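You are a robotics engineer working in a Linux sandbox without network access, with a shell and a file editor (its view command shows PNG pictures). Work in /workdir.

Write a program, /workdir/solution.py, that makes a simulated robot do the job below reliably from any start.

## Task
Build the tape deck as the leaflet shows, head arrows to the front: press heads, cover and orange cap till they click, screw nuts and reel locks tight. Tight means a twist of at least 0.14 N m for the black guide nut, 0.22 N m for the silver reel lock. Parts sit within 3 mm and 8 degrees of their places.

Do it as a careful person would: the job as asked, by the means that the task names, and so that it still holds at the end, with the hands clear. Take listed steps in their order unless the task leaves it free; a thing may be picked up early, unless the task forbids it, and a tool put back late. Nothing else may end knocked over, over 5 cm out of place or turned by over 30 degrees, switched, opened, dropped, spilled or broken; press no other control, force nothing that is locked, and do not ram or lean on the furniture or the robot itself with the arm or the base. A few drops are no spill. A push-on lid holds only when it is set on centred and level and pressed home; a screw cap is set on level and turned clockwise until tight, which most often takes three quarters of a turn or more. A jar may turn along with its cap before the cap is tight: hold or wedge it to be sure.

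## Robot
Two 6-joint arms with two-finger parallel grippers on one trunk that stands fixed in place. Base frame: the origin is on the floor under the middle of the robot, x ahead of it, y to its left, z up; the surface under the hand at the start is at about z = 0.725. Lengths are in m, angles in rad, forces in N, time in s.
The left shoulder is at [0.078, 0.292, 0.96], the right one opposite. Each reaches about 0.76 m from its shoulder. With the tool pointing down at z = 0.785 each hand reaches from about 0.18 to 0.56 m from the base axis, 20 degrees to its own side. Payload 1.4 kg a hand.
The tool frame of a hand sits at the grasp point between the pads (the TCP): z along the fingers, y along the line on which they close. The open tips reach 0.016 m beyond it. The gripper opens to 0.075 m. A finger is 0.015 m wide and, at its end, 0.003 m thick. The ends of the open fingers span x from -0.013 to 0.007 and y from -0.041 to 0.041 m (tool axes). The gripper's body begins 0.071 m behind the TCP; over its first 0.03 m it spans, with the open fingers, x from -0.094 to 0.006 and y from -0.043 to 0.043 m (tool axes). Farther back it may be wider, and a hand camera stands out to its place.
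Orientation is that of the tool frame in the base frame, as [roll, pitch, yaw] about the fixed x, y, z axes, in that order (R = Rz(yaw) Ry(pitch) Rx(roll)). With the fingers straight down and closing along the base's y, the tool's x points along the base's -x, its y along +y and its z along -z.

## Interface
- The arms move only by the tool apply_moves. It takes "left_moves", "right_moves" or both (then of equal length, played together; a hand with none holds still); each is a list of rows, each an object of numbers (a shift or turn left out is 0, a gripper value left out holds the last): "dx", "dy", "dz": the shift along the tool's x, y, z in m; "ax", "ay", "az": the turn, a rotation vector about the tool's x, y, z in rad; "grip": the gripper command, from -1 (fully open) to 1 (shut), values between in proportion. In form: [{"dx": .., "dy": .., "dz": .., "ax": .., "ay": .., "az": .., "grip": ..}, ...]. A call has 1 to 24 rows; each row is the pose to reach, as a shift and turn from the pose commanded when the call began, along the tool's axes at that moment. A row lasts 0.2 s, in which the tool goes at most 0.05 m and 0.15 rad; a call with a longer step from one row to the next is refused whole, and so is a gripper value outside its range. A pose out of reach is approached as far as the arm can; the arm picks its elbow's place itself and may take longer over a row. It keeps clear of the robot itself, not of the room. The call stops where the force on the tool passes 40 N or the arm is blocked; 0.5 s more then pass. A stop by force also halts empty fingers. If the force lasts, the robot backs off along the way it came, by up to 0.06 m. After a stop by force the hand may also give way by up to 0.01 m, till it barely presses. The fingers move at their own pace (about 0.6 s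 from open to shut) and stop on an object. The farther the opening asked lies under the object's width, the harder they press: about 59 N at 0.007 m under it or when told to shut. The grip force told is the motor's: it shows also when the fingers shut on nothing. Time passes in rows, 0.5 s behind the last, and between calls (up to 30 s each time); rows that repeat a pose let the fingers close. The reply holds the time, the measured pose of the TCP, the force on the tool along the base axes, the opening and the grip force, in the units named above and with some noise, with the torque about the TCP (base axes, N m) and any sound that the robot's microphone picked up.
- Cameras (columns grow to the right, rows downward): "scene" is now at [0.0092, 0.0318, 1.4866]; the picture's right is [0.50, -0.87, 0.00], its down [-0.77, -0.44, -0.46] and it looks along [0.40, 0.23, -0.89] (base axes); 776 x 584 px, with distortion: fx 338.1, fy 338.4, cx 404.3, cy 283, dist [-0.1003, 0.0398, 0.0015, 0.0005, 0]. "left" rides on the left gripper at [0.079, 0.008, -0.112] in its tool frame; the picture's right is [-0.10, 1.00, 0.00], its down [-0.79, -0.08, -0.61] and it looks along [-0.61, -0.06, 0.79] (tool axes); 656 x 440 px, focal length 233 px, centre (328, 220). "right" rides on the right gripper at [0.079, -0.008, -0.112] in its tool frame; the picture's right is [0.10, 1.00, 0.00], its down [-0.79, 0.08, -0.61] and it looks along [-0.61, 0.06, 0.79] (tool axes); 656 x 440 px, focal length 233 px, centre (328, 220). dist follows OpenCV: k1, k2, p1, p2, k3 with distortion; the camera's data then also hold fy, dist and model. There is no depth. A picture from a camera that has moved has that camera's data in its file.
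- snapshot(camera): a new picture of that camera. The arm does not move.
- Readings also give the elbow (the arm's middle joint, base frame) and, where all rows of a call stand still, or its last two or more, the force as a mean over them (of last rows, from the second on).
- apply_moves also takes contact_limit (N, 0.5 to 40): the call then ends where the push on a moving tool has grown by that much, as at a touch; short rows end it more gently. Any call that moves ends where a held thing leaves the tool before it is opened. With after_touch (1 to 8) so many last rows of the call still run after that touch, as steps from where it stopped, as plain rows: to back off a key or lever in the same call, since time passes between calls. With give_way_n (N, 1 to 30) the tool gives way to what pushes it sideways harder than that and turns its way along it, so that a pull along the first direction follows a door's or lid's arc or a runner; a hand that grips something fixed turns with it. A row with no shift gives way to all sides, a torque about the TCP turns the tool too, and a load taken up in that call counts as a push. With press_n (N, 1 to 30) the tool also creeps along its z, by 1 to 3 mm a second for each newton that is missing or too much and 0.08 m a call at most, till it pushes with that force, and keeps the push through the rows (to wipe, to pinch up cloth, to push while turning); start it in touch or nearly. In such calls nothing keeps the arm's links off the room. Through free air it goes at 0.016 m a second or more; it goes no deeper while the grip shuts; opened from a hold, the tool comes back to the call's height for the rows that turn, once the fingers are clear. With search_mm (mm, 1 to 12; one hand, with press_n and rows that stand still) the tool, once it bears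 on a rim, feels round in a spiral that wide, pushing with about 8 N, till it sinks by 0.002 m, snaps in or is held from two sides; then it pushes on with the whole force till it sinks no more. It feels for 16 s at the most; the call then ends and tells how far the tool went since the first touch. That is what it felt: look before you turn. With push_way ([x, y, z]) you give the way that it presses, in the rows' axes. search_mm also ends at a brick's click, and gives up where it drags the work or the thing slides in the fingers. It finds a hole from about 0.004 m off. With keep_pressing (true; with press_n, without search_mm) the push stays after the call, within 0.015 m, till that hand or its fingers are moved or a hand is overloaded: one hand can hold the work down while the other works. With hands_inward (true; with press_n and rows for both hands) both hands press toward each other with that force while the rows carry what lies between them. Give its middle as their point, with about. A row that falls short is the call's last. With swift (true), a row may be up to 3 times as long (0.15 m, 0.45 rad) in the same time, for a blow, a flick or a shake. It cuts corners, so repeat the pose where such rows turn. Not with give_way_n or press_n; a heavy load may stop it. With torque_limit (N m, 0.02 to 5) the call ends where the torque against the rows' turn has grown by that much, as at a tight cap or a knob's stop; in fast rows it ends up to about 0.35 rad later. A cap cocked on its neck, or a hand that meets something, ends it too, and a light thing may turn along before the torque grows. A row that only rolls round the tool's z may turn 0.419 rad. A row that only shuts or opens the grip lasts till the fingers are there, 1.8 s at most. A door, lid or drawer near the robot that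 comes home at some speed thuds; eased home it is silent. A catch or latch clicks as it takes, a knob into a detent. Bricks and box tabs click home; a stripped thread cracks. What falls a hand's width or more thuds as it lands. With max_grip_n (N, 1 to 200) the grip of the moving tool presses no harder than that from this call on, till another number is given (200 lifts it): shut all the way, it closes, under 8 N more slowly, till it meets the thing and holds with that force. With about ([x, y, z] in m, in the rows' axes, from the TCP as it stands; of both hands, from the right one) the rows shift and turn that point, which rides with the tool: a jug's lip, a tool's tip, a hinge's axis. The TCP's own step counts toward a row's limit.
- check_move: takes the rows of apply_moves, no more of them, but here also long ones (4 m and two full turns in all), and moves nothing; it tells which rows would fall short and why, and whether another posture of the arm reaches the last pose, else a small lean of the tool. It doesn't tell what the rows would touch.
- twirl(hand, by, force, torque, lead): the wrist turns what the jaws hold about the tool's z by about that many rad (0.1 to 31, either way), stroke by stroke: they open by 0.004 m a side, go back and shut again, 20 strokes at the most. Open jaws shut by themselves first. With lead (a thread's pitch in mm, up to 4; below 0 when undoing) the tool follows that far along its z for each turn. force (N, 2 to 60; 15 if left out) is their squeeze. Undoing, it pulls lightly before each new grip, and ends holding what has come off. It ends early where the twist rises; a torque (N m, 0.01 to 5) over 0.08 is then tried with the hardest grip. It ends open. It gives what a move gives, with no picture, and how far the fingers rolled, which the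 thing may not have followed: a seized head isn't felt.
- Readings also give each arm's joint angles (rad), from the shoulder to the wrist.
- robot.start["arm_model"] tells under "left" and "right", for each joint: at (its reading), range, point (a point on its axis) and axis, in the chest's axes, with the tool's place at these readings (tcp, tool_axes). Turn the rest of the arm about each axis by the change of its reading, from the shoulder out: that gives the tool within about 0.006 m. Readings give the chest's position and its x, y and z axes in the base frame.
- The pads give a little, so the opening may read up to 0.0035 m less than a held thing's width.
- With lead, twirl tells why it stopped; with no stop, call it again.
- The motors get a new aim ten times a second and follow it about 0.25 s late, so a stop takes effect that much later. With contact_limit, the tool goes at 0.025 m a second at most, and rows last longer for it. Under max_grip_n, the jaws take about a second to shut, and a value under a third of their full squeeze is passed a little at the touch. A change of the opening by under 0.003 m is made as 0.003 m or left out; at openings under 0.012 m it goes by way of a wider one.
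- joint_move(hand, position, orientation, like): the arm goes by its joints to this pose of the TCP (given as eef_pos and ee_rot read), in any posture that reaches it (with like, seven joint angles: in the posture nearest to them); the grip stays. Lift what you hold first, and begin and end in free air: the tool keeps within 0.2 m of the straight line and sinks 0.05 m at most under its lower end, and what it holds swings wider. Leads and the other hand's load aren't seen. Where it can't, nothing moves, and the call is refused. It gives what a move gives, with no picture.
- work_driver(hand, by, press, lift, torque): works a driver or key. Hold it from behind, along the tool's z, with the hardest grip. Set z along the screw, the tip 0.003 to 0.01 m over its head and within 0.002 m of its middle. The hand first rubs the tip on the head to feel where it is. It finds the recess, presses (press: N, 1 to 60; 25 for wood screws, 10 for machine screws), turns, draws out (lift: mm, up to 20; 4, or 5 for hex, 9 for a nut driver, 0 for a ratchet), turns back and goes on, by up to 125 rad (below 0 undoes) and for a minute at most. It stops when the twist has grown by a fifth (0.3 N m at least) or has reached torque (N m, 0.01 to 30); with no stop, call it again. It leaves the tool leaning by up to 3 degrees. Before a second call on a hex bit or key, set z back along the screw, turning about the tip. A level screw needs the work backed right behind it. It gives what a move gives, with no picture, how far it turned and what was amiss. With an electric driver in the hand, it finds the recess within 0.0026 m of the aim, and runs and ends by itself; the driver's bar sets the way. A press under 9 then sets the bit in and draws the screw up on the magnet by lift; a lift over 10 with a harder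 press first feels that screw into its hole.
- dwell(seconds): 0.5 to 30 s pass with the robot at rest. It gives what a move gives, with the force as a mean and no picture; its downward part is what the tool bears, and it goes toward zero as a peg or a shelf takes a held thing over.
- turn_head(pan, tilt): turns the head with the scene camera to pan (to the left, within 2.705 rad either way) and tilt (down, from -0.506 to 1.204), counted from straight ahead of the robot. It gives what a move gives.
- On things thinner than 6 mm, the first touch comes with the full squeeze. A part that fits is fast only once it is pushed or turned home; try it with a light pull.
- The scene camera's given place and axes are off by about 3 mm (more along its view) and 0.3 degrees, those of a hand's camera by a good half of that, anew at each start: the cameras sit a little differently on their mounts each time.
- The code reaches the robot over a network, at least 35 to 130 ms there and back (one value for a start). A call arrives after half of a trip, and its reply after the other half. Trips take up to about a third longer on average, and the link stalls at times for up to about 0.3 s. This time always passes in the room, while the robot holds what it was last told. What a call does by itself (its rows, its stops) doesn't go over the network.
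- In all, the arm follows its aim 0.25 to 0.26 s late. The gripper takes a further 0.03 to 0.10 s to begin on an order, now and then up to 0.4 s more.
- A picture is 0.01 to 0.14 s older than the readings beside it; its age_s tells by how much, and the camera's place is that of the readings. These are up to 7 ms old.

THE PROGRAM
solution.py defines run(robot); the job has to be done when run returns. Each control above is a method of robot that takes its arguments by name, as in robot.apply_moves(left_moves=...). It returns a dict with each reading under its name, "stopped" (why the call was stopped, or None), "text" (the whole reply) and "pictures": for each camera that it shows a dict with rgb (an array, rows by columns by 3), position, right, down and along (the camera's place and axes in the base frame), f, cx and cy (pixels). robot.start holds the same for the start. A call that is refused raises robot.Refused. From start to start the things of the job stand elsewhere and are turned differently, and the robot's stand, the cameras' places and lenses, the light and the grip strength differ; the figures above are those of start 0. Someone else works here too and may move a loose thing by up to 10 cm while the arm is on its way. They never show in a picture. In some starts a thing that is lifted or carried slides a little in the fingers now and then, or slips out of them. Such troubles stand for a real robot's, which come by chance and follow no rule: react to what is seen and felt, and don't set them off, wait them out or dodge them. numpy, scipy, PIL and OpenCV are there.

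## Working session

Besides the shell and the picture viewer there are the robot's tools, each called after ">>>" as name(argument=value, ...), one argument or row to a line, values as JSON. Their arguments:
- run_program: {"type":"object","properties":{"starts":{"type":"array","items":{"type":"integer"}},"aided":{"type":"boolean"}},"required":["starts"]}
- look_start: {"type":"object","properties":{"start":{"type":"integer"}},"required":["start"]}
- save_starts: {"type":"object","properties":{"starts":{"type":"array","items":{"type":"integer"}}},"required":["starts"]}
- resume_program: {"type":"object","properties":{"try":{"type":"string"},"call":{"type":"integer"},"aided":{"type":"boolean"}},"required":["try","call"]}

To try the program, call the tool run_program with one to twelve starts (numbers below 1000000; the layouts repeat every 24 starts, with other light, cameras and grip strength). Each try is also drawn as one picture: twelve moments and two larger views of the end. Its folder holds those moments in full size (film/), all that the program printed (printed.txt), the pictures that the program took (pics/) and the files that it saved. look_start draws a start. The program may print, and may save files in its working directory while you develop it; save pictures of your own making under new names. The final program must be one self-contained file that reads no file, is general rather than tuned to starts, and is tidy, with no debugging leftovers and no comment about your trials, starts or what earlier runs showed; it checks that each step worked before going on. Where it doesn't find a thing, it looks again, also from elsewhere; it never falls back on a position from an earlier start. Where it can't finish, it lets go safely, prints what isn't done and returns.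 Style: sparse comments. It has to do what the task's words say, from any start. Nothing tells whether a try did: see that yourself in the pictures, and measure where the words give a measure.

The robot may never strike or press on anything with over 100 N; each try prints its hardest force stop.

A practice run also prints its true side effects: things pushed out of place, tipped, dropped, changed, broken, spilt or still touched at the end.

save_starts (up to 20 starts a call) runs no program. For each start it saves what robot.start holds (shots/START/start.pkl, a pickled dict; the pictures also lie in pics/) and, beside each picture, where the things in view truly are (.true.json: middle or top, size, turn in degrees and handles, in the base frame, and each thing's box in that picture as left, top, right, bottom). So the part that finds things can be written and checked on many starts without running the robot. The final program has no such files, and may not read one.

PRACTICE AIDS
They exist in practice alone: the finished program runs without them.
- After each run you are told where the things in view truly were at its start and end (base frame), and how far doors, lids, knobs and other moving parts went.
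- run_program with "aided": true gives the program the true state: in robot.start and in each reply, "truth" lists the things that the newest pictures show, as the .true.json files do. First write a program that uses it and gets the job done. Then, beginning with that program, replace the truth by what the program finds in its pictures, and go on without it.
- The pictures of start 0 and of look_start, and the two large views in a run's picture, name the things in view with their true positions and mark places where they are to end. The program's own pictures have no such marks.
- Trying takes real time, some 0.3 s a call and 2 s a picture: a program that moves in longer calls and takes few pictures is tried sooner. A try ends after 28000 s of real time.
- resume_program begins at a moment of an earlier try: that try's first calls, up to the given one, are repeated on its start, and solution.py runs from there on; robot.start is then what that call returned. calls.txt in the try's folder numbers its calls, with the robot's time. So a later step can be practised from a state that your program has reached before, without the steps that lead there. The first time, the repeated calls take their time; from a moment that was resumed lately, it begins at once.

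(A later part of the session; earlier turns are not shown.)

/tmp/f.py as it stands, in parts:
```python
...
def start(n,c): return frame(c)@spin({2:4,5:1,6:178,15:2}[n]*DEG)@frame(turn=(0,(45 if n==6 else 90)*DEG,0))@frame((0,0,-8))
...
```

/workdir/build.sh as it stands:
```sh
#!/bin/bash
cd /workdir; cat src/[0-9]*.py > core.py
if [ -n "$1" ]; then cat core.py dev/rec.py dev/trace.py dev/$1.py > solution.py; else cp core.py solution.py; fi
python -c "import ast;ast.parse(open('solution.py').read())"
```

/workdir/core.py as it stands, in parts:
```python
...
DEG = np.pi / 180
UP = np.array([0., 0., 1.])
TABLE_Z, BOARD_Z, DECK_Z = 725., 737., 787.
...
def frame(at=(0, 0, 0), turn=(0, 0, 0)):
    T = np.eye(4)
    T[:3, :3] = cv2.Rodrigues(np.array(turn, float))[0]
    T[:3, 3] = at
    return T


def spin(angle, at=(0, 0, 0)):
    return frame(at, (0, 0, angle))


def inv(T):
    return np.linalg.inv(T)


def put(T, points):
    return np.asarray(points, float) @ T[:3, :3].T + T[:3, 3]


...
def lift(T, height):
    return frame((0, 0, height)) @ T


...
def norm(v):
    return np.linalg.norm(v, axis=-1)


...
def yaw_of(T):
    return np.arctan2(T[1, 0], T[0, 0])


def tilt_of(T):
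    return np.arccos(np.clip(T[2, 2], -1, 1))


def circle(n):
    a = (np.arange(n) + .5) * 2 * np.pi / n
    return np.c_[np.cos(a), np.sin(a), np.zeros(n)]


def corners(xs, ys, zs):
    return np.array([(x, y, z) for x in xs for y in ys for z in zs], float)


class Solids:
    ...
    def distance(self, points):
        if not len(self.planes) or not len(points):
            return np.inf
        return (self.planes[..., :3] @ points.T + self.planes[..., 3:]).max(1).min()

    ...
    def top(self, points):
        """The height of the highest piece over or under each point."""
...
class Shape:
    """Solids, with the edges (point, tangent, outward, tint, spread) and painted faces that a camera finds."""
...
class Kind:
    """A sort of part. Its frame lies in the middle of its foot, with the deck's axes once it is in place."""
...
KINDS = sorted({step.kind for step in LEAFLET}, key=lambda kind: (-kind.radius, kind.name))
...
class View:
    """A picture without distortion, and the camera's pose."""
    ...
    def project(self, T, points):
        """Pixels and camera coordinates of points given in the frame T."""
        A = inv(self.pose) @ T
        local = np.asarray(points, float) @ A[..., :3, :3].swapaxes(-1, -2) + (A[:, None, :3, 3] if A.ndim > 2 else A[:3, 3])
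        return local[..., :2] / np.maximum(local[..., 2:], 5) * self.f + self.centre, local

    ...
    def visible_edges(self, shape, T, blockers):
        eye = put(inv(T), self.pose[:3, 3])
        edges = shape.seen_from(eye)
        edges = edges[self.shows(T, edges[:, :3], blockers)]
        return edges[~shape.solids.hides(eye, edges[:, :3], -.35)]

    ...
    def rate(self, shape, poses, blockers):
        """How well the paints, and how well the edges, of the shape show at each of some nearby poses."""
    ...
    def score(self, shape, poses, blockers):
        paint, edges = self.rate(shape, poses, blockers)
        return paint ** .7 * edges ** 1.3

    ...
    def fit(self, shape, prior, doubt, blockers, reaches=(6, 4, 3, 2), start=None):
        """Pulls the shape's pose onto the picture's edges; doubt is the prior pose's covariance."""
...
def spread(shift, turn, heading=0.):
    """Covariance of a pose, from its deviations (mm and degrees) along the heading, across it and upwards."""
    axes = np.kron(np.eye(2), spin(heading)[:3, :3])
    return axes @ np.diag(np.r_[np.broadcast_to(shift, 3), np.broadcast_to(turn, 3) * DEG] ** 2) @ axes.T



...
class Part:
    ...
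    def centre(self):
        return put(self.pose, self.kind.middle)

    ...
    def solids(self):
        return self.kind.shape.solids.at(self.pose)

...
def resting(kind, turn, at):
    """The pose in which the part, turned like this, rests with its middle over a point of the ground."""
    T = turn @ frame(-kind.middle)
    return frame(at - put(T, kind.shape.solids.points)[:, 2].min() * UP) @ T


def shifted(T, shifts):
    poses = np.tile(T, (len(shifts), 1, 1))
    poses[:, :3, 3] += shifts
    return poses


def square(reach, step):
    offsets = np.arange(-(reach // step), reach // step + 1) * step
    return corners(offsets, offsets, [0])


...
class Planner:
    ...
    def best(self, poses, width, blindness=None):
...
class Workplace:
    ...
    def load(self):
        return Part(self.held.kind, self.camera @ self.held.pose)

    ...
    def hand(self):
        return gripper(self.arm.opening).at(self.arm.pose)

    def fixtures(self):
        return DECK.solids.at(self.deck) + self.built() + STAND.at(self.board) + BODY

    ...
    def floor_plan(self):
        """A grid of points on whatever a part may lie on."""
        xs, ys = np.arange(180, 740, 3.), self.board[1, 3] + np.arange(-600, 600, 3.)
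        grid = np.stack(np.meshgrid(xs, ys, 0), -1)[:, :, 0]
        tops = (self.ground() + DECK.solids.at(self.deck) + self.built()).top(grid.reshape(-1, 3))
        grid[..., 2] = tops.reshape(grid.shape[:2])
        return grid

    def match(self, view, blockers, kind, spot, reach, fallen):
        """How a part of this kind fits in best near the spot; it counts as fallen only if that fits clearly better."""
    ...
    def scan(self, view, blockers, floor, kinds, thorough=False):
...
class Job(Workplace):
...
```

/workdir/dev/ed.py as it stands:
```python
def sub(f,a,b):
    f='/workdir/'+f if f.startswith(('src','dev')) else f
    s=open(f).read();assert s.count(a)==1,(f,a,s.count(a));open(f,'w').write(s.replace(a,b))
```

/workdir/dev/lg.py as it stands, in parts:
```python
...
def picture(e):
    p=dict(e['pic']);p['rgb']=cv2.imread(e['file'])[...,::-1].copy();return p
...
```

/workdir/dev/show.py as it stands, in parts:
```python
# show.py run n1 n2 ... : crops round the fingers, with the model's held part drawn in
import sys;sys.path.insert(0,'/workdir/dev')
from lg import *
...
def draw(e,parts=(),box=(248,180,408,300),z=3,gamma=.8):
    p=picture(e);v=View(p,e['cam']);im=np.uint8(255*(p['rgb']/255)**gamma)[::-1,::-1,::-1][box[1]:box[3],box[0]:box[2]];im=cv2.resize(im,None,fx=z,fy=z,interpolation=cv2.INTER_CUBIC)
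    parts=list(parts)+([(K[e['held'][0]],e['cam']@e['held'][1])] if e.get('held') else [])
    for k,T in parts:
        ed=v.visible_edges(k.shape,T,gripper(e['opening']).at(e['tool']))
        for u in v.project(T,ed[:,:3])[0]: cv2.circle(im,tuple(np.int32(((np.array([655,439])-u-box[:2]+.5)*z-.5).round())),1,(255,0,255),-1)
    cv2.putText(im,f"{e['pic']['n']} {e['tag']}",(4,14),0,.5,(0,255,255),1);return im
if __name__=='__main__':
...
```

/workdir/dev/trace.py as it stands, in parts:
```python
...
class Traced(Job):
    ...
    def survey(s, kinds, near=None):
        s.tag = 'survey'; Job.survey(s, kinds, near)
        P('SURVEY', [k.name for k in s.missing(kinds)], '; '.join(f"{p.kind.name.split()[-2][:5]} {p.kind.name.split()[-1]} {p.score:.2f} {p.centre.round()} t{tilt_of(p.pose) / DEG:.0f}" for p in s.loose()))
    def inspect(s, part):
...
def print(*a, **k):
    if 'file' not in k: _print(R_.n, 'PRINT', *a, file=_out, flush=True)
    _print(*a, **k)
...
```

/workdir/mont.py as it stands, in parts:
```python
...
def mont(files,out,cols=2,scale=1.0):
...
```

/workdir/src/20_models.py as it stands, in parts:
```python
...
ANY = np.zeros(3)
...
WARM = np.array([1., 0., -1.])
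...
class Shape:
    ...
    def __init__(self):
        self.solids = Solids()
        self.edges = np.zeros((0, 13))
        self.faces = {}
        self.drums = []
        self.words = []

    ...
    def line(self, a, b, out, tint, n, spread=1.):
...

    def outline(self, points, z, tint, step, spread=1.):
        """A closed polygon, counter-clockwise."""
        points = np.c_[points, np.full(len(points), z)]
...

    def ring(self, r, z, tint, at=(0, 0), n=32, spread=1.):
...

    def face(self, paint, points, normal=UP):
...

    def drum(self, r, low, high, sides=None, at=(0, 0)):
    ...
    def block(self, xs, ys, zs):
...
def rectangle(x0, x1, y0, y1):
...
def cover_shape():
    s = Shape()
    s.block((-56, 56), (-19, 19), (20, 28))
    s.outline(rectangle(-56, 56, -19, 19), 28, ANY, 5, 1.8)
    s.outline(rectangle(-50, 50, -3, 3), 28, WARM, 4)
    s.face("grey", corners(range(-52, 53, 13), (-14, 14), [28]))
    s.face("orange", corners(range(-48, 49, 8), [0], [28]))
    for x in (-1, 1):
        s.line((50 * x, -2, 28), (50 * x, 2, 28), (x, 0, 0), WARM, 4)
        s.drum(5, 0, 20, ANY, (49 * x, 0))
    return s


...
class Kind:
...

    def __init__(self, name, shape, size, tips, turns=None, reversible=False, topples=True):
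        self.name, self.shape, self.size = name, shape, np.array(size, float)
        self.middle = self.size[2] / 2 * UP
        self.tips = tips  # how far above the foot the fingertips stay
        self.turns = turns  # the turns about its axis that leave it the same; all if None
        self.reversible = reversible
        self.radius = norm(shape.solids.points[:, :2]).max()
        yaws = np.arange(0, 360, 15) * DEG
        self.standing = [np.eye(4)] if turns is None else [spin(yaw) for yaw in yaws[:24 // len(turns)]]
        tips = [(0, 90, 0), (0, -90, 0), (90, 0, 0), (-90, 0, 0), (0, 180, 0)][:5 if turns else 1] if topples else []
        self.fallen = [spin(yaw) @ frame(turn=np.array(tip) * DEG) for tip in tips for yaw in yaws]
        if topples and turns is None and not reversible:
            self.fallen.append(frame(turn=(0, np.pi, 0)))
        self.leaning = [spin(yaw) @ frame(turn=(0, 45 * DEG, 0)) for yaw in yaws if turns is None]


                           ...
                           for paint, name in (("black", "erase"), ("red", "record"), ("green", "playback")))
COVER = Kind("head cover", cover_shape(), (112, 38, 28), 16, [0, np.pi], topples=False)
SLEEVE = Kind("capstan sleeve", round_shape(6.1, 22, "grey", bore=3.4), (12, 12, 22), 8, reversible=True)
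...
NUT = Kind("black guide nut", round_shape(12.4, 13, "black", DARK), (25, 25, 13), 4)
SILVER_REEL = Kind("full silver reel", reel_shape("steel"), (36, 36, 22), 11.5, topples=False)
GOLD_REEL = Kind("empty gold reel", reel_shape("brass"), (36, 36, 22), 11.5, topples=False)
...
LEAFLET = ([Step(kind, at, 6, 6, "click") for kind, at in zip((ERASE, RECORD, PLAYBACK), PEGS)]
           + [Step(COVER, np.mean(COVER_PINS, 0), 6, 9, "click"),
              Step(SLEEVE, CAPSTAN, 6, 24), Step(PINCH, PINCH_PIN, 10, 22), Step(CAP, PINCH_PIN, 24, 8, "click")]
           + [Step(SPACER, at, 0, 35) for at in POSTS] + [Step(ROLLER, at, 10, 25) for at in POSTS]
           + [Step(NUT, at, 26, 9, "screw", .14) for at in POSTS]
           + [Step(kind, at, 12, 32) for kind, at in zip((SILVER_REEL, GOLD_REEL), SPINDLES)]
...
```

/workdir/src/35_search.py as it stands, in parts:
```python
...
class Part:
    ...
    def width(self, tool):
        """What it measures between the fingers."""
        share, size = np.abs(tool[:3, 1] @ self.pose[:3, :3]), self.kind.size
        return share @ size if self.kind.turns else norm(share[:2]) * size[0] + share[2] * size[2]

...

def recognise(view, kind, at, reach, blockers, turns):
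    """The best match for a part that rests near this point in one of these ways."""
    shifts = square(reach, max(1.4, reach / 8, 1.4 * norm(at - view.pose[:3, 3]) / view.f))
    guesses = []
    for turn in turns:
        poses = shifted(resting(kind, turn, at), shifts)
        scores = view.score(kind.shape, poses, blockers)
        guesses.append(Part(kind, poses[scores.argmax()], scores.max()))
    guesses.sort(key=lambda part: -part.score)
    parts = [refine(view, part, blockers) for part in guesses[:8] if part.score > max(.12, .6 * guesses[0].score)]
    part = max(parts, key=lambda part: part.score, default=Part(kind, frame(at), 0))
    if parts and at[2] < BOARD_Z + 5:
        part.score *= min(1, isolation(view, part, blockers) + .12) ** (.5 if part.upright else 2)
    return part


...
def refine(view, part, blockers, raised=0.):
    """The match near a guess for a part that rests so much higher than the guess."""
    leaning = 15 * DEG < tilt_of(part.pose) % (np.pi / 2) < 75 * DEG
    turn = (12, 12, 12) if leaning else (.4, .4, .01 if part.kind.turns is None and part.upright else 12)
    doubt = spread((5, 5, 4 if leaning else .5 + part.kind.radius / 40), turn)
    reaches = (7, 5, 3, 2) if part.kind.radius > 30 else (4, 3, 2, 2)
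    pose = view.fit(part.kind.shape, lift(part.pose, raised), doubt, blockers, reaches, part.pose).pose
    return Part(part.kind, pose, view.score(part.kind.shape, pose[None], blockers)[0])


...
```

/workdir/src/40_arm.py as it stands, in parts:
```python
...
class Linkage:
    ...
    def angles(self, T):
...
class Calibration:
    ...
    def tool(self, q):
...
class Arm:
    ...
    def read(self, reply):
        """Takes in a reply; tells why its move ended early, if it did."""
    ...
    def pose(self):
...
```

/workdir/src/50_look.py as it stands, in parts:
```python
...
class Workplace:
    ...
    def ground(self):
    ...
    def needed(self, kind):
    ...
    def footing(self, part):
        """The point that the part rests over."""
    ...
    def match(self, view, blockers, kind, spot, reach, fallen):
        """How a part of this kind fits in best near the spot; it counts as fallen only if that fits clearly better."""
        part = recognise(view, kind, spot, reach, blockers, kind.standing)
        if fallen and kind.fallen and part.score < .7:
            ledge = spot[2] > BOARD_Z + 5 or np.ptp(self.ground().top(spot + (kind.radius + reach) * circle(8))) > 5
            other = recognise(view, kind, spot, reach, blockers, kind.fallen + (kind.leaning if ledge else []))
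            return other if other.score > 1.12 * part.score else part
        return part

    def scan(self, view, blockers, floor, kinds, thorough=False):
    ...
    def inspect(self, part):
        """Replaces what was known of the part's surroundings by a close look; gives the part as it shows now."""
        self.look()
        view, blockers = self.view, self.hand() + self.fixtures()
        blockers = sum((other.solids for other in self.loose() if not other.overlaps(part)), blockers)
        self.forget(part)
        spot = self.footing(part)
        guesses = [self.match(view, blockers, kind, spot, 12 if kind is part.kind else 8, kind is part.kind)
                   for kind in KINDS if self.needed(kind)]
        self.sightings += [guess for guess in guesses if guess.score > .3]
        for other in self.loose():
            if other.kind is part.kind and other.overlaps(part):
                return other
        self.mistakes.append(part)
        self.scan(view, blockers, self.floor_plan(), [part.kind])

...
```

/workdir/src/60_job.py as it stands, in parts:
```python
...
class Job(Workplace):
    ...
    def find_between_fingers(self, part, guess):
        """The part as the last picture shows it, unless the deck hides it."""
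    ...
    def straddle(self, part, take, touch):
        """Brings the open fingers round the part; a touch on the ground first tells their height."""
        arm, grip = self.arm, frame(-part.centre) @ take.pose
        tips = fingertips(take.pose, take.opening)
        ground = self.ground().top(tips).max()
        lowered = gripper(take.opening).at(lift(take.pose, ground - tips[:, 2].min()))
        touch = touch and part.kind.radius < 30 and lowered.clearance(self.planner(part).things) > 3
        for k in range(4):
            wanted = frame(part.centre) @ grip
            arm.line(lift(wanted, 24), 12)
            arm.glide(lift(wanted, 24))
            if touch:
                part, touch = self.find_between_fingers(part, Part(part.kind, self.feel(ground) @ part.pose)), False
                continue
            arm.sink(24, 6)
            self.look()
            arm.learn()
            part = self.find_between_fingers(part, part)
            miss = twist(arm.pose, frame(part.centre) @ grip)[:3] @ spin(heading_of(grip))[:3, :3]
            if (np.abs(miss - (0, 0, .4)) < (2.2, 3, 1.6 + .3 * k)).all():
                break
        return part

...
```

```bash
cd /workdir && cp -r src /tmp/src_018 && python - <<'E'
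import sys;sys.path.insert(0,'dev')
from ed import sub
sub('src/20_models.py','''    s.block((-56, 56), (-19, 19), (20, 28))
    s.outline(rectangle(-56, 56, -19, 19), 28, ANY, 5, 1.8)
    s.outline(rectangle(-50, 50, -3, 3), 28, WARM, 4)
    s.face("grey", corners(range(-52, 53, 13), (-14, 14), [28]))
    s.face("orange", corners(range(-48, 49, 8), [0], [28]))
    for x in (-1, 1):
        s.line((50 * x, -2, 28), (50 * x, 2, 28), (x, 0, 0), WARM, 4)
        s.drum(5, 0, 20, ANY, (49 * x, 0))
    return s
''','''    s.block((-56, 56), (-19, 19), (26, 28))
    s.outline(rectangle(-56, 56, -19, 19), 28, ANY, 5, 1.8)
    s.outline(rectangle(-50, 50, -3, 3), 28, WARM, 4)
    s.face("grey", corners(range(-52, 53, 13), (-14, 14), [28]))
    s.face("grey", corners(range(-39, 40, 13), (-10, 10), [26]), -UP)
    s.face("orange", corners(range(-48, 49, 8), [0], [28]))
    for side in (-1, 1):
        s.line((50 * side, -2, 28), (50 * side, 2, 28), (side, 0, 0), WARM, 4)
        s.block((-56, 56), (17 * side, 19 * side), (20, 26))
        s.line((-55, 19 * side, 20), (55, 19 * side, 20), (0, side, 0), ANY, 16, 1.8)
        s.face("grey", corners(range(-52, 53, 13), [19 * side], [24]), (0, side, 0))
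        s.drum(5, 0, 26, ANY, (49 * side, 0))
        s.ring(5, 0, ANY, (49 * side, 0), 10, 1.5)
        s.face("grey", 5 * circle(8) + (49 * side, 0, 9), circle(8))
        for x in (-56, 56):
            s.line((x, 19 * side, 21), (x, 19 * side, 27), (np.sign(x), 0, 0), ANY, 3, 1.5)
    return s
''')
E
./build.sh; cat > dev/off.py <<'E'
# offline Job from a log entry
import sys;sys.path.insert(0,'/workdir/dev')
from show import *
import types,time
_st=pickle.load(open('/workdir/shots/0/start.pkl','rb'))
def entry(L,n): return min(L['log'],key=lambda e:abs(e['pic']['n']-n))
def job(e):
    J=Job(types.SimpleNamespace(start=_st));a=J.arm=J.arms[0];c=a.calibration
    c.deck=e['deck'];J.board=e['board'];a.opening=e['opening'];a.q=a.last=a.linkage.angles(e['tool']);a.goal=e['tool'];c.mount=inv(e['tool'])@e['cam']
    J.view=View(picture(e),e['cam'],e['gain']);J.done=[LEAFLET[i] for i in e['done']];J.todo=[s for s in LEAFLET if s not in J.done]
    return J
def at(e,point,parts,size=75,px=360):
    J=job(e);v=J.view;u,loc=v.project(np.eye(4),np.array([point],float));u=u[0];h=size*v.f/loc[0,2];s=px/2/h
    M=np.float32([[-s,0,px/2+u[0]*s],[0,-s,px*.4+u[1]*s]]);im=cv2.warpAffine(np.uint8(v.rgb[...,::-1]),M,(px,int(px*.8)),flags=cv2.INTER_CUBIC)
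    for p in parts:
        ed=v.visible_edges(p.kind.shape,p.pose,J.hand())
        for w in v.project(p.pose,ed[:,:3])[0]: cv2.circle(im,tuple(np.int32((M@[*w,1]).round())),1,(255,0,255),-1)
    cv2.putText(im,f"{e['pic']['n']} "+' '.join(f'{p.score:.2f}' for p in parts),(4,14),0,.5,(0,255,255),1);return im
def desc(p): return f"{p.score:.2f} {p.centre.round()} yaw {yaw_of(p.pose)/DEG:.0f} roll {np.arctan2(p.pose[2,1],p.pose[2,2])/DEG:.0f} slope {np.arcsin(p.pose[2,0])/DEG:.0f} low {p.low:.0f}"
E
cat > /tmp/c1.py <<'E'
import sys;sys.path.insert(0,'/workdir/dev')
from off import *
ims=[]
for r,c,ns in (('018_start2',(522,0,737),(276,216,122,210)),('018_start11',(475,20,737),(216,214,127,123))):
    L=load(r)
    for n in ns:
        e=entry(L,n);J=job(e);v=J.view;B=J.hand()+J.fixtures();t0=time.time();G=[]
        for roll in (55,90,112,135,157,180):
            for yaw in np.arange(0,360,7.5):
                P=shifted(resting(COVER,spin(yaw*DEG)@frame(turn=(roll*DEG,0,0)),np.array(c,float)),square(30,2.5));s=v.score(COVER.shape,P,B);G.append(Part(COVER,P[s.argmax()],s.max()))
        G.sort(key=lambda p:-p.score);R=[]
        for g in G[:8]:
            T=v.fit(COVER.shape,g.pose,spread((5,5,6),(10,10,10)),B,(7,5,3,2,2,2)).pose;R.append(Part(COVER,T,v.score(COVER.shape,T[None],B)[0]))
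        k=int(np.argmax([p.score for p in R]));print(n,k,desc(G[k]),'->',desc(R[k]),[round(p.score,2) for p in R],round(time.time()-t0,1));ims.append(at(e,R[k].centre,[R[k]]))
mont(ims,'/workdir/v/a.png',4)
E
python /tmp/c1.py
```

```text
276 5 0.36 [524.   5. 756.] yaw 82 roll 90 slope 0 low 737 -> 0.60 [524.   5. 757.] yaw 86 roll 92 slope -3 low 735 [np.float64(0.57), np.float64(0.21), np.float64(0.27), np.float64(0.55), np.float64(0.43), np.float64(0.6), np.float64(0.48), np.float64(0.32)] 6.1
216 5 0.32 [522.   2. 756.] yaw 82 roll 90 slope 0 low 737 -> 0.54 [526.   5. 759.] yaw 88 roll 83 slope 1 low 740 [np.float64(0.52), np.float64(0.33), np.float64(0.31), np.float64(0.22), np.float64(0.28), np.float64(0.54), np.float64(0.17), np.float64(0.27)] 6.0
122 1 0.43 [522.   5. 760.] yaw 90 roll 112 slope 0 low 737 -> 0.56 [524.   4. 757.] yaw 88 roll 94 slope -1 low 737 [np.float64(0.54), np.float64(0.56), np.float64(0.32), np.float64(0.56), np.float64(0.44), np.float64(0.38), np.float64(0.32), np.float64(0.4)] 6.0
210 3 0.56 [522.   5. 756.] yaw 82 roll 90 slope 0 low 737 -> 0.76 [521.   7. 759.] yaw 91 roll 87 slope 2 low 739 [np.float64(0.75), np.float64(0.52), np.float64(0.5), np.float64(0.76), np.float64(0.51), np.float64(0.49), np.float64(0.49), np.float64(0.46)] 5.3
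216 2 0.38 [470.  48. 757.] yaw -83 roll 157 slope 0 low 737 -> 0.54 [470.  49. 759.] yaw -85 roll 145 slope -0 low 737 [np.float64(0.1), np.float64(0.53), np.float64(0.54), np.float64(0.49), np.float64(0.42), np.float64(0.1), np.float64(0.45), np.float64(0.33)] 6.0
214 0 0.43 [470.  48. 760.] yaw -90 roll 135 slope 0 low 737 -> 0.62 [468.  46. 762.] yaw -89 roll 127 slope 1 low 738 [np.float64(0.62), np.float64(0.5), np.float64(0.5), np.float64(0.39), np.float64(0.24), np.float64(0.3), np.float64(0.33), np.float64(0.26)] 5.6
127 1 0.41 [468.  48. 760.] yaw -90 roll 112 slope 0 low 737 -> 0.50 [469.  48. 758.] yaw -88 roll 122 slope 3 low 732 [np.float64(0.48), np.float64(0.5), np.float64(0.37), np.float64(0.37), np.float64(0.33), np.float64(0.39), np.float64(0.34), np.float64(0.21)] 4.6
123 2 0.37 [472.  48. 760.] yaw -83 roll 135 slope 0 low 737 -> 0.51 [472.  47. 759.] yaw -88 roll 140 slope 2 low 734 [np.float64(0.51), np.float64(0.49), np.float64(0.51), np.float64(0.48), np.float64(0.49), np.float64(0.43), np.float64(0.35), np.float64(0.31)] 5.1
```

View /workdir/v/a.png

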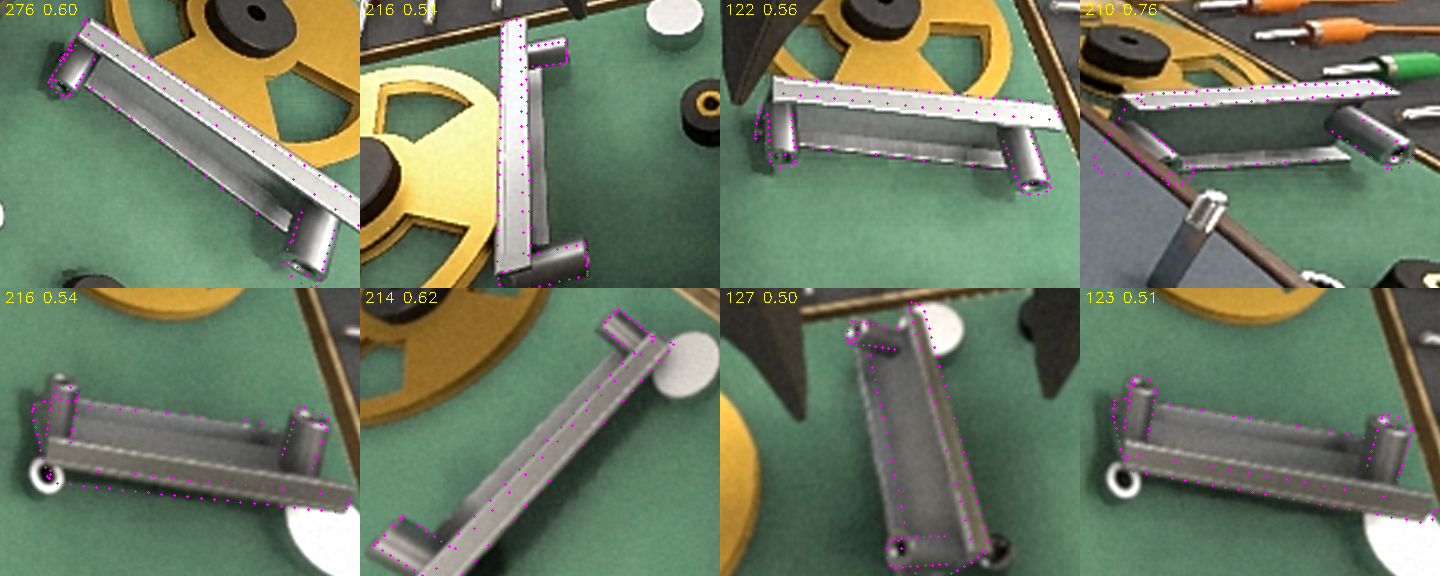

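```bash
cd /workdir && cat > /tmp/c2.py <<'E'
import sys;sys.path.insert(0,'/workdir/dev')
from off import *
def shp(zs=17,hw=19,hl=56,r=5,top=28,th=2.5,inner=True):
    s=Shape();s.block((-hl,hl),(-hw,hw),(top-th,top));s.outline(rectangle(-hl,hl,-hw,hw),top,ANY,5,1.8);s.outline(rectangle(-50,50,-3,3),top,WARM,4)
    for side in (-1,1):
        s.block((-hl,hl),((hw-th)*side,hw*side),(zs,top-th));s.line((-55,hw*side,zs),(55,hw*side,zs),(0,side,0),ANY,16,1.8)
        s.drum(r,0,top-th,ANY,(49*side,0));s.ring(r,0,ANY,(49*side,0),10,1.5)
        for x in (-hl,hl): s.line((x,hw*side,zs+1),(x,hw*side,top-1),(np.sign(x),0,0),ANY,3,1.5)
    return s
D=[]
for r,c,yaw,roll,ns in (('018_start2',(524,5,757),87,90,(276,216,122,210,126,287)),('018_start11',(470,48,760),-87,135,(216,214,127))):
    L=load(r)
    for n in ns:
        e=entry(L,n);J=job(e);T=frame(c)@spin(yaw*DEG)@frame(turn=(roll*DEG,0,0))@frame(-COVER.middle);D.append([J.view,J.hand()+J.fixtures(),T,e])
def ev(keep=False,**k):
    s=shp(**k);S=[]
    for d in D:
        v,B,T,e=d;best=None
        for dr in (0,-8,8):
            P=shifted(T@frame(COVER.middle)@frame(turn=(dr*DEG,0,0))@frame(-COVER.middle),square(4,1));T0=P[v.rate(s,P,B)[1].argmax()]
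            f=v.fit(s,T,spread((5,5,3),(6,6,6)),B,(4,3,2,2,2),T0);sc=v.rate(s,f.pose[None],B)[1][0]
            if best is None or sc>best[0]: best=sc,f.pose
        S.append(best[0])
        if keep: d[2]=best[1]
    return np.array(S)
p=dict(zs=17,hw=19,hl=56,r=5,top=28,th=2.5)
for it in range(2):
  for k,vals in dict(zs=(14,15,16,17,18,19),top=(26,27,28,29,30),hw=(17.5,18,18.5,19,19.5),hl=(54,55,56,57),r=(4.5,5,5.5,6)).items():
    R=[ev(**{**p,k:x}).mean() for x in vals];p[k]=vals[int(np.argmax(R))];print(k,np.round(R,3)*100,p[k]);ev(True,**p)
K_=Kind('x',shp(**p),(112,38,28),16,[0,np.pi]);S=ev(True,**p)
mont([at(d[3],put(d[2],COVER.middle),[Part(K_,d[2],s)]) for d,s in zip(D,S)][:8],'/workdir/v/a.png',4);print([desc(Part(K_,d[2],s)) for d,s in zip(D,S)])
E
python /tmp/c2.py
```

```text
zs [62.5 65.1 67.4 65.7 65.3 64.3] 16
top [67.5 68.  68.  65.6 60.1] 28
hw [67.2 68.5 68.6 68.1 67.9] 18.5
hl [66.4 68.3 68.3 67.5] 55
r [68.3 67.8 67.8 66.6] 4.5
zs [64.2 66.6 67.9 67.2 67.5 64.6] 16
top [67.3 67.1 67.8 67.2 63.6] 28
hw [68.2 67.9 67.7 67.6 67.5] 17.5
hl [67.  68.  67.7 68. ] 55
r [68.  66.4 66.3 65.8] 4.5
['0.85 [528.   3. 755.] yaw 85 roll 91 slope -6 low 731', '0.77 [527.  -1. 751.] yaw 87 roll 90 slope -3 low 731', '0.83 [530.   1. 752.] yaw 85 roll 91 slope -5 low 729', '0.85 [529.  -2. 755.] yaw 87 roll 92 slope -1 low 737', '0.81 [527.  -1. 751.] yaw 87 roll 90 slope -3 low 731', '0.00 [524.   5. 757.] yaw 87 roll 90 slope 0 low 740', '0.66 [472.  47. 758.] yaw -89 roll 135 slope 1 low 735', '0.71 [470.  49. 762.] yaw -85 roll 135 slope -5 low 735', '0.62 [471.  52. 767.] yaw -88 roll 134 slope 0 low 744']
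```

View /workdir/v/a.png

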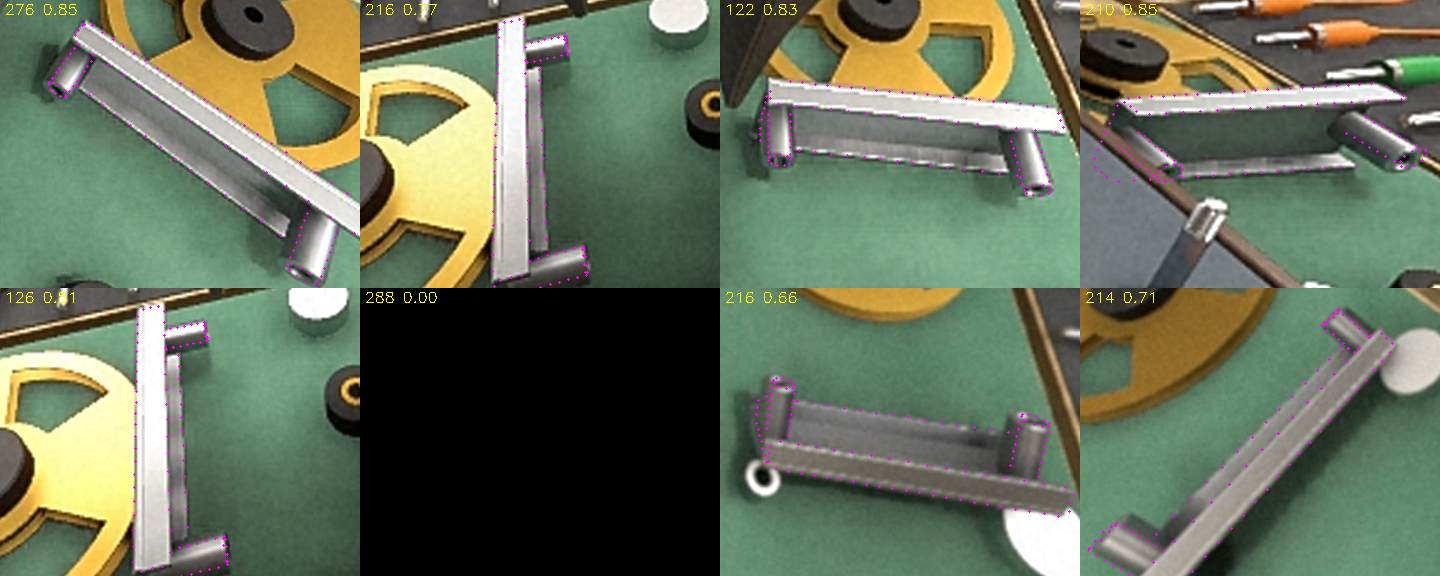

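```bash
cd /workdir && python - <<'E'
s=open('/tmp/c2.py').read()
s=s.replace("th=2.5,inner=True","th=2.5,lx=49").replace("49*side","lx*side").replace(",126,287",",126,185")
s=s.replace("f=v.fit(s,T,spread((5,5,3),(6,6,6)),B","T1=T.copy();a=np.arctan2(T[2,1],T[2,2]);c=put(T,COVER.middle);T1=resting(Kind('x',s,(112,38,28),16,[0,np.pi],topples=False),spin(yaw_of(T))@frame(turn=(np.pi/2 if a<2 else a,0,0)),np.array([*c[:2],737]));f=v.fit(s,T1,spread((5,5,.6),(1 if a<2 else 6,.3,6),yaw_of(T)),B")
s=s.replace("top=28,th=2.5)\nfor","top=28,th=2.5,lx=49)\nfor").replace("hl=(54,55,56,57),r=(4.5,5,5.5,6)","hl=(53,54,55,56,57),r=(4.5,5,5.5,6,6.5),lx=(46,47,48,49,50)")
open('/tmp/c2.py','w').write(s)
E
python /tmp/c2.py
```

```text
zs [68.  73.8 75.5 74.5 75.4 71. ] 16
top [74.9 75.4 75.9 71.7 65.8] 28
hw [76.1 76.5 75.9 75.7 75.2] 18
hl [72.9 73.3 73.1 76.5 75.2] 56
r [75.  76.5 76.  75.6 75.3] 5
lx [70.8 73.7 76.  76.2 75. ] 49
zs [68.9 74.8 76.3 74.2 74.4 69. ] 16
top [74.3 74.6 76.2 73.7 68.6] 28
hw [75.5 76.4 75.8 74.8 74.2] 18
hl [73.3 73.2 73.2 76.3 75.2] 56
r [75.  76.3 75.9 75.5 75.2] 5
lx [70.7 73.7 76.  76.  75. ] 49
['0.80 [528.   2. 755.] yaw 88 roll 90 slope 0 low 737', '0.84 [526.   2. 755.] yaw 88 roll 90 slope -0 low 737', '0.75 [528.   2. 755.] yaw 88 roll 90 slope 0 low 737', '0.80 [529.  -2. 755.] yaw 88 roll 90 slope -0 low 737', '0.87 [527.   1. 755.] yaw 88 roll 90 slope -0 low 737', '0.83 [527.   2. 755.] yaw 88 roll 90 slope 0 low 737', '0.67 [471.  48. 760.] yaw -88 roll 134 slope 0 low 737', '0.70 [469.  47. 761.] yaw -88 roll 129 slope -0 low 738', '0.58 [470.  49. 760.] yaw -88 roll 134 slope 0 low 737']
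```

View /workdir/v/a.png

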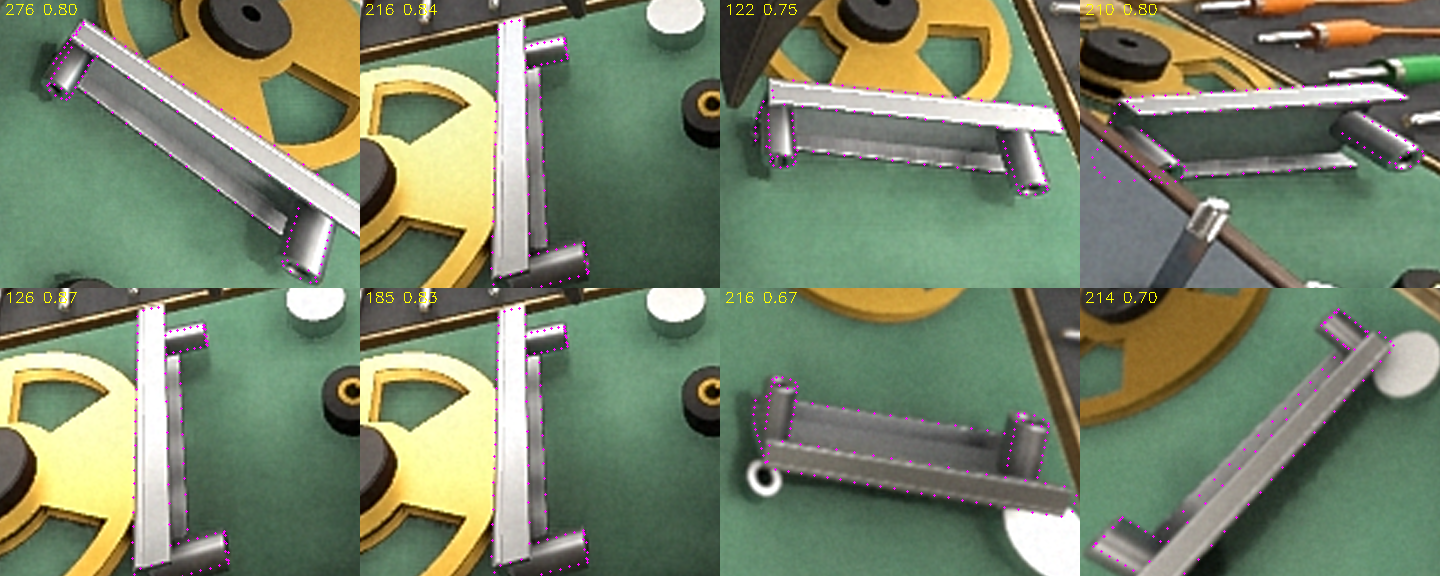

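```bash
cd /workdir && python - <<'E'
import sys;sys.path.insert(0,'dev')
from ed import sub
M='src/20_models.py'
sub(M,'''        s.block((-56, 56), (17 * side, 19 * side), (20, 26))
        s.line((-55, 19 * side, 20), (55, 19 * side, 20), (0, side, 0), ANY, 16, 1.8)
        s.face("grey", corners(range(-52, 53, 13), [19 * side], [24]), (0, side, 0))''','''        s.block((-56, 56), (16.5 * side, 19 * side), (16.3, 26))
        s.line((-55, 19 * side, 16.3), (55, 19 * side, 16.3), (0, side, 0), ANY, 16, 1.8)
        s.face("grey", corners(range(-52, 53, 13), [19 * side], [22]), (0, side, 0))''')
sub(M,"(x, 19 * side, 21), (x, 19 * side, 27), (np.sign(x), 0, 0), ANY, 3, 1.5)","(x, 19 * side, 17), (x, 19 * side, 27), (np.sign(x), 0, 0), ANY, 4, 1.5)")
sub(M,'''    def __init__(self, name, shape, size, tips, turns=None, reversible=False, topples=True):
        self.name, self.shape, self.size = name, shape, np.array(size, float)
''','''    def __init__(self, name, shape, size, tips, turns=None, reversible=False, rolls=None, widths=None):
        self.name, self.shape, self.size = name, shape, np.array(size, float)
        self.widths = np.array(widths or size)  # what it measures along each axis where the fingers take it
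''')
sub(M,'''        tips = [(0, 90, 0), (0, -90, 0), (90, 0, 0), (-90, 0, 0), (0, 180, 0)][:5 if turns else 1] if topples else []
        self.fallen = [spin(yaw) @ frame(turn=np.array(tip) * DEG) for tip in tips for yaw in yaws]
        if topples and turns is None and not reversible:
            self.fallen.append(frame(turn=(0, np.pi, 0)))
        self.leaning = [spin(yaw) @ frame(turn=(0, 45 * DEG, 0)) for yaw in yaws if turns is None]
''','''        self.large = self.radius > 30
        tips = [(0, 90, 0), (0, -90, 0), (90, 0, 0), (-90, 0, 0), (0, 180, 0)][:5 if turns else 1]
        tips = [(roll, 0, 0) for roll in rolls] if self.large else tips
        self.fallen = [spin(yaw) @ frame(turn=np.array(tip) * DEG) for tip in tips for yaw in yaws]
        if not (self.large or turns or reversible):
            self.fallen.append(frame(turn=(0, np.pi, 0)))
        self.leaning = [spin(yaw) @ frame(turn=(0, 45 * DEG, 0)) for yaw in yaws if not (self.large or turns)]
''')
sub(M,"[0, np.pi], topples=False)","[0, np.pi], rolls=(25, 50, 90, 115, 135, 155, 180),\n             widths=(10, 38, 11.7))")
s=open(M).read().replace("11.5, topples=False)","11.5, rolls=(10, 22))");open(M,'w').write(s)
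S='src/35_search.py'
sub(S,'''        share, size = np.abs(tool[:3, 1] @ self.pose[:3, :3]), self.kind.size
        return share @ size if self.kind.turns else norm(share[:2]) * size[0] + share[2] * size[2]''','''        share, widths = np.abs(tool[:3, 1] @ self.pose[:3, :3]), self.kind.widths
        return widths[share.argmax()] if self.kind.turns else norm(share[:2]) * widths[0] + share[2] * widths[2]''')
sub(S,'''def recognise(view, kind, at, reach, blockers, turns):
    """The best match for a part that rests near this point in one of these ways."""
    shifts = square(reach, max(1.4, reach / 8, 1.4 * norm(at - view.pose[:3, 3]) / view.f))
''','''def flatness(view, point):
    """0 if the camera looks down on the point, up to 1 if it looks so flatly that heights pass for distances."""
    ray = view.pose[:3, 3] - point
    return np.clip(1 - ray[2] / norm(ray) / .5, 0, 1)


def recognise(view, kind, at, reach, blockers, turns):
    """The best match for a part that rests near this point in one of these ways."""
    ray = at - view.pose[:3, 3]
    shifts = square(reach, max(1.4, reach / 8, 1.4 * norm(ray) / view.f))
    shifts[:, 2] = .8 * flatness(view, at) * shifts @ ray / norm(ray)
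''')
sub(S,"(.5 if part.upright else 2)","(.5 if part.upright or kind.large else 2)")
sub(S,'''    leaning = 15 * DEG < tilt_of(part.pose) % (np.pi / 2) < 75 * DEG
    turn = (12, 12, 12) if leaning else (.4, .4, .01 if part.kind.turns is None and part.upright else 12)
    doubt = spread((5, 5, 4 if leaning else .5 + part.kind.radius / 40), turn)
    reaches = (7, 5, 3, 2) if part.kind.radius > 30 else (4, 3, 2, 2)
    pose = view.fit(part.kind.shape, lift(part.pose, raised), doubt, blockers, reaches, part.pose).pose
    return Part(part.kind, pose, view.score(part.kind.shape, pose[None], blockers)[0])''','''    kind, tilt = part.kind, tilt_of(part.pose)
    leaning = tilt > 4 * DEG if kind.large else 15 * DEG < tilt % (np.pi / 2) < 75 * DEG
    turn = (12, 12, 12) if leaning else (.4, .4, .01 if kind.turns is None and part.upright else 12)
    doubt = spread((5, 5, 4 if leaning else .5 + kind.radius / 40 + 4 * flatness(view, part.centre)), turn)
    reaches = (7, 5, 3, 2, 2, 2) if kind.large else (4, 3, 2, 2)
    pose = view.fit(kind.shape, lift(part.pose, raised), doubt, blockers, reaches, part.pose).pose
    return Part(kind, pose, view.score(kind.shape, pose[None], blockers)[0])''')
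sub('src/60_job.py',"touch and part.kind.radius < 30 and","touch and not part.kind.large and")
E
./build.sh; cat > /tmp/c3.py <<'E'
import sys;sys.path.insert(0,'/workdir/dev')
from off import *
L=load('018_start3')
for n,g in ((132,(653,100,737)),(134,(644,89,737)),(136,(657,95,737)),(136,(671,95,725))):
    e=entry(L,n);J=job(e);B=J.hand()+J.fixtures();p=J.match(J.view,B,SLEEVE,np.array(g,float),12,True);print(n,desc(p),round(flatness(J.view,p.centre),2))
    if n==136:
        J=job(entry(L,138));print('  138',desc(J.find_between_fingers(p,p)))
for r,ns in (('018_start3',(94,96)),('018_start2',(107,109,278,280,297,318)),('018_start11',(110,245,247,249))):
    L=load(r)
    for n in ns:
        e=entry(L,n);J=job(e);B=J.hand()+J.fixtures();g=e['tool'][:3,3]+e['tool'][:3,2]*5;g[2]=737 if n<200 else 787;t0=time.time()
        print(r,n,desc(J.match(J.view,B,COVER,g,22,False)),'|',desc(J.match(J.view,B,COVER,g,22,True)),round(time.time()-t0,1))
for r,ns in (('018_start2',(120,122,126,128,144,276)),('018_start11',(123,127,139,214))):
    L=load(r)
    for n in ns:
        e=entry(L,n);J=job(e);B=J.hand()+J.fixtures();t0=time.time();J.lost[COVER]=1;J.scan(J.view,B,J.floor_plan(),[COVER],True)
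        print(r,n,[desc(p) for p in sorted(J.sightings,key=lambda p:-p.score)[:3]],round(time.time()-t0,1))
E
python /tmp/c3.py
```

```text
132 0.66 [648.  90. 746.] yaw -0 roll -0 slope -0 low 735 0.24
134 0.44 [647.  94. 748.] yaw -0 roll -0 slope -0 low 737 0.12
136 0.76 [649.  92. 748.] yaw 0 roll 0 slope -0 low 737 0.0
  138 0.62 [652.  93. 746.] yaw 0 roll 0 slope -0 low 735
136 0.68 [671.  95. 736.] yaw -0 roll 0 slope 0 low 725 0.0Traceback (most recent call last):
  File "/tmp/c3.py", line 7, in <module>
    J=job(entry(L,138));print('  138',desc(J.find_between_fingers(p,p)))
                                           ~~~~~~~~~~~~~~~~~~~~~~^^^^^
  File "/workdir/core.py", line 1585, in find_between_fingers
    raise Setback("it is not between the fingers")
core.Setback: it is not between the fingers
```

```bash
cd /workdir && python - <<'E'
import sys;sys.path.insert(0,'dev')
from ed import sub
K='src/50_look.py'
sub(K,'''            return other if other.score > 1.12 * part.score else part
        return part
''','''            part = other if other.score > 1.12 * part.score else part
        if self.ground().distance(part.solids.points) < -5 - 5 * kind.large:
            part.score /= 2
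        return part
''')
sub(K,'''        spot = self.footing(part)
        guesses = [self.match(view, blockers, kind, spot, 12 if kind is part.kind else 8, kind is part.kind)
                   for kind in KINDS if self.needed(kind)]
''','''        spot, ray = self.footing(part), part.centre - view.pose[:3, 3]
        guesses = [self.match(view, blockers, kind, spot, 8, False)
                   for kind in KINDS if self.needed(kind) and kind is not part.kind]
        spots = [spot + ray * (level - spot[2]) / ray[2] for level in (TABLE_Z, BOARD_Z) if 5 < abs(level - spot[2]) < 20]
        spots = [spot] + [other for other in spots if abs(self.ground().top(other[None])[0] - other[2]) < 1]
        guesses.append(max((self.match(view, blockers, part.kind, spot, 12, True) for spot in spots),
                           key=lambda guess: guess.score))
''')
s=open('/tmp/c3.py').read().replace("    if n==136:\n        J=job(entry(L,138));print('  138',desc(J.find_between_fingers(p,p)))\n","    J.look=lambda:0;J.todo=LEAFLET[4:];q=J.inspect(Part(SLEEVE,frame(g),.6));print('   ',q and desc(q))\n");open('/tmp/c3.py','w').write(s)
E
./build.sh; python /tmp/c3.py
```

```text
132 0.66 [648.  90. 746.] yaw -0 roll -0 slope -0 low 735 0.24
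    None
134 0.44 [647.  94. 748.] yaw -0 roll -0 slope -0 low 737 0.12
    0.44 [647.  94. 748.] yaw -0 roll -0 slope -0 low 737
136 0.76 [649.  92. 748.] yaw 0 roll 0 slope -0 low 737 0.0
    0.76 [649.  92. 748.] yaw 0 roll 0 slope -0 low 737
136 0.34 [671.  95. 736.] yaw -0 roll 0 slope 0 low 725 0.0
    None
018_start3 94 0.81 [510.   0. 748.] yaw 90 roll -0 slope -0 low 734 | 0.81 [510.   0. 748.] yaw 90 roll -0 slope -0 low 734 0.5
018_start3 96 0.72 [510.   1. 748.] yaw 90 roll -0 slope -0 low 734 | 0.72 [510.   1. 748.] yaw 90 roll -0 slope -0 low 734 0.5
018_start2 107 0.84 [509.  -5. 751.] yaw 90 roll -0 slope -0 low 737 | 0.84 [509.  -5. 751.] yaw 90 roll -0 slope -0 low 737 0.4
018_start2 109 0.79 [509.  -4. 752.] yaw 90 roll -0 slope -0 low 737 | 0.79 [509.  -4. 752.] yaw 90 roll -0 slope -0 low 737 0.4
018_start2 278 0.32 [395. 285. 801.] yaw 90 roll -0 slope -0 low 787 | 0.58 [408. 282. 801.] yaw -90 roll 55 slope -10 low 778 2.2
018_start2 280 0.33 [396. 357. 800.] yaw 89 roll -0 slope -0 low 786 | 0.54 [408. 355. 802.] yaw -90 roll 54 slope -9 low 780 2.2
018_start2 297 0.41 [396. 359. 799.] yaw 90 roll -0 slope -0 low 785 | 0.55 [408. 330. 804.] yaw -90 roll 53 slope -8 low 782 2.1
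018_start2 318 0.50 [397. 357. 801.] yaw 89 roll 0 slope 0 low 787 | 0.50 [397. 357. 801.] yaw 89 roll 0 slope 0 low 787 2.2
018_start11 110 0.89 [501.  44. 750.] yaw 90 roll -0 slope -0 low 736 | 0.89 [501.  44. 750.] yaw 90 roll -0 slope -0 low 736 0.4
018_start11 245 0.00 [608. 370. 801.] yaw 0 roll 0 slope 0 low 787 | 0.31 [628. 389. 811.] yaw 91 roll 127 slope 2 low 786 2.3
018_start11 247 0.34 [564. 249. 801.] yaw -0 roll 0 slope 0 low 787 | 0.50 [565. 259. 800.] yaw 1 roll 39 slope 6 low 781 2.5
018_start11 249 0.41 [566. 247. 799.] yaw -2 roll 0 slope -0 low 785 | 0.52 [567. 237. 798.] yaw -180 roll 48 slope -7 low 779 2.5
018_start2 120 ['0.68 [526.   4. 756.] yaw 89 roll 86 slope 1 low 737', '0.54 [404. 352. 801.] yaw -86 roll 72 slope -11 low 774', '0.43 [401. 183. 809.] yaw -91 roll 82 slope 2 low 788'] 14.4
018_start2 122 ['0.65 [527.   3. 755.] yaw 87 roll 88 slope -1 low 735', '0.56 [407. 292. 803.] yaw -90 roll 45 slope 3 low 788', '0.34 [535. 426. 811.] yaw 179 roll 116 slope 0 low 787'] 13.3
018_start2 126 ['0.53 [526.   6. 756.] yaw 88 roll 89 slope -2 low 735', '0.40 [ 448. -113.  744.] yaw -1 roll 159 slope -6 low 718', '0.34 [598. -99. 747.] yaw 17 roll 135 slope 4 low 720'] 19.4
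018_start2 128 ['0.29 [398. 609. 761.] yaw 101 roll 116 slope -3 low 735'] 10.6
018_start2 144 ['0.36 [472. 169. 812.] yaw -48 roll 111 slope -0 low 789', '0.36 [ 742. -105.  747.] yaw 24 roll 125 slope -0 low 723', '0.34 [ 402. -102.  751.] yaw 4 roll 103 slope 3 low 726'] 15.5
018_start2 276 ['0.71 [528.   3. 755.] yaw 87 roll 89 slope -2 low 734', '0.55 [ 726. -127.  749.] yaw 34 roll 110 slope -0 low 726', '0.42 [407. 321. 807.] yaw -91 roll 33 slope -4 low 789'] 16.5
018_start11 123 ['0.54 [422. 245. 800.] yaw -0 roll 45 slope 0 low 786', '0.38 [457.  59. 756.] yaw 90 roll 158 slope -2 low 734', '0.31 [753. -75. 749.] yaw 32 roll 112 slope 1 low 725'] 18.3
018_start11 127 ['0.43 [470.  54. 759.] yaw -87 roll 129 slope 5 low 730', '0.34 [607.  37. 759.] yaw 47 roll 120 slope 0 low 735', '0.32 [737. -71. 749.] yaw 70 roll 115 slope -2 low 724'] 25.1
018_start11 139 ['0.42 [614. -71. 747.] yaw 30 roll 118 slope 0 low 724', '0.36 [363. 405. 799.] yaw 178 roll 52 slope -1 low 785', '0.35 [449.  23. 758.] yaw 78 roll 119 slope -7 low 728'] 24.5
018_start11 214 ['0.64 [509. -90. 747.] yaw 87 roll 117 slope -6 low 718', '0.62 [611. -89. 746.] yaw -83 roll 156 slope 10 low 716', '0.45 [630. -95. 746.] yaw -73 roll 157 slope -3 low 723'] 23.5
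```

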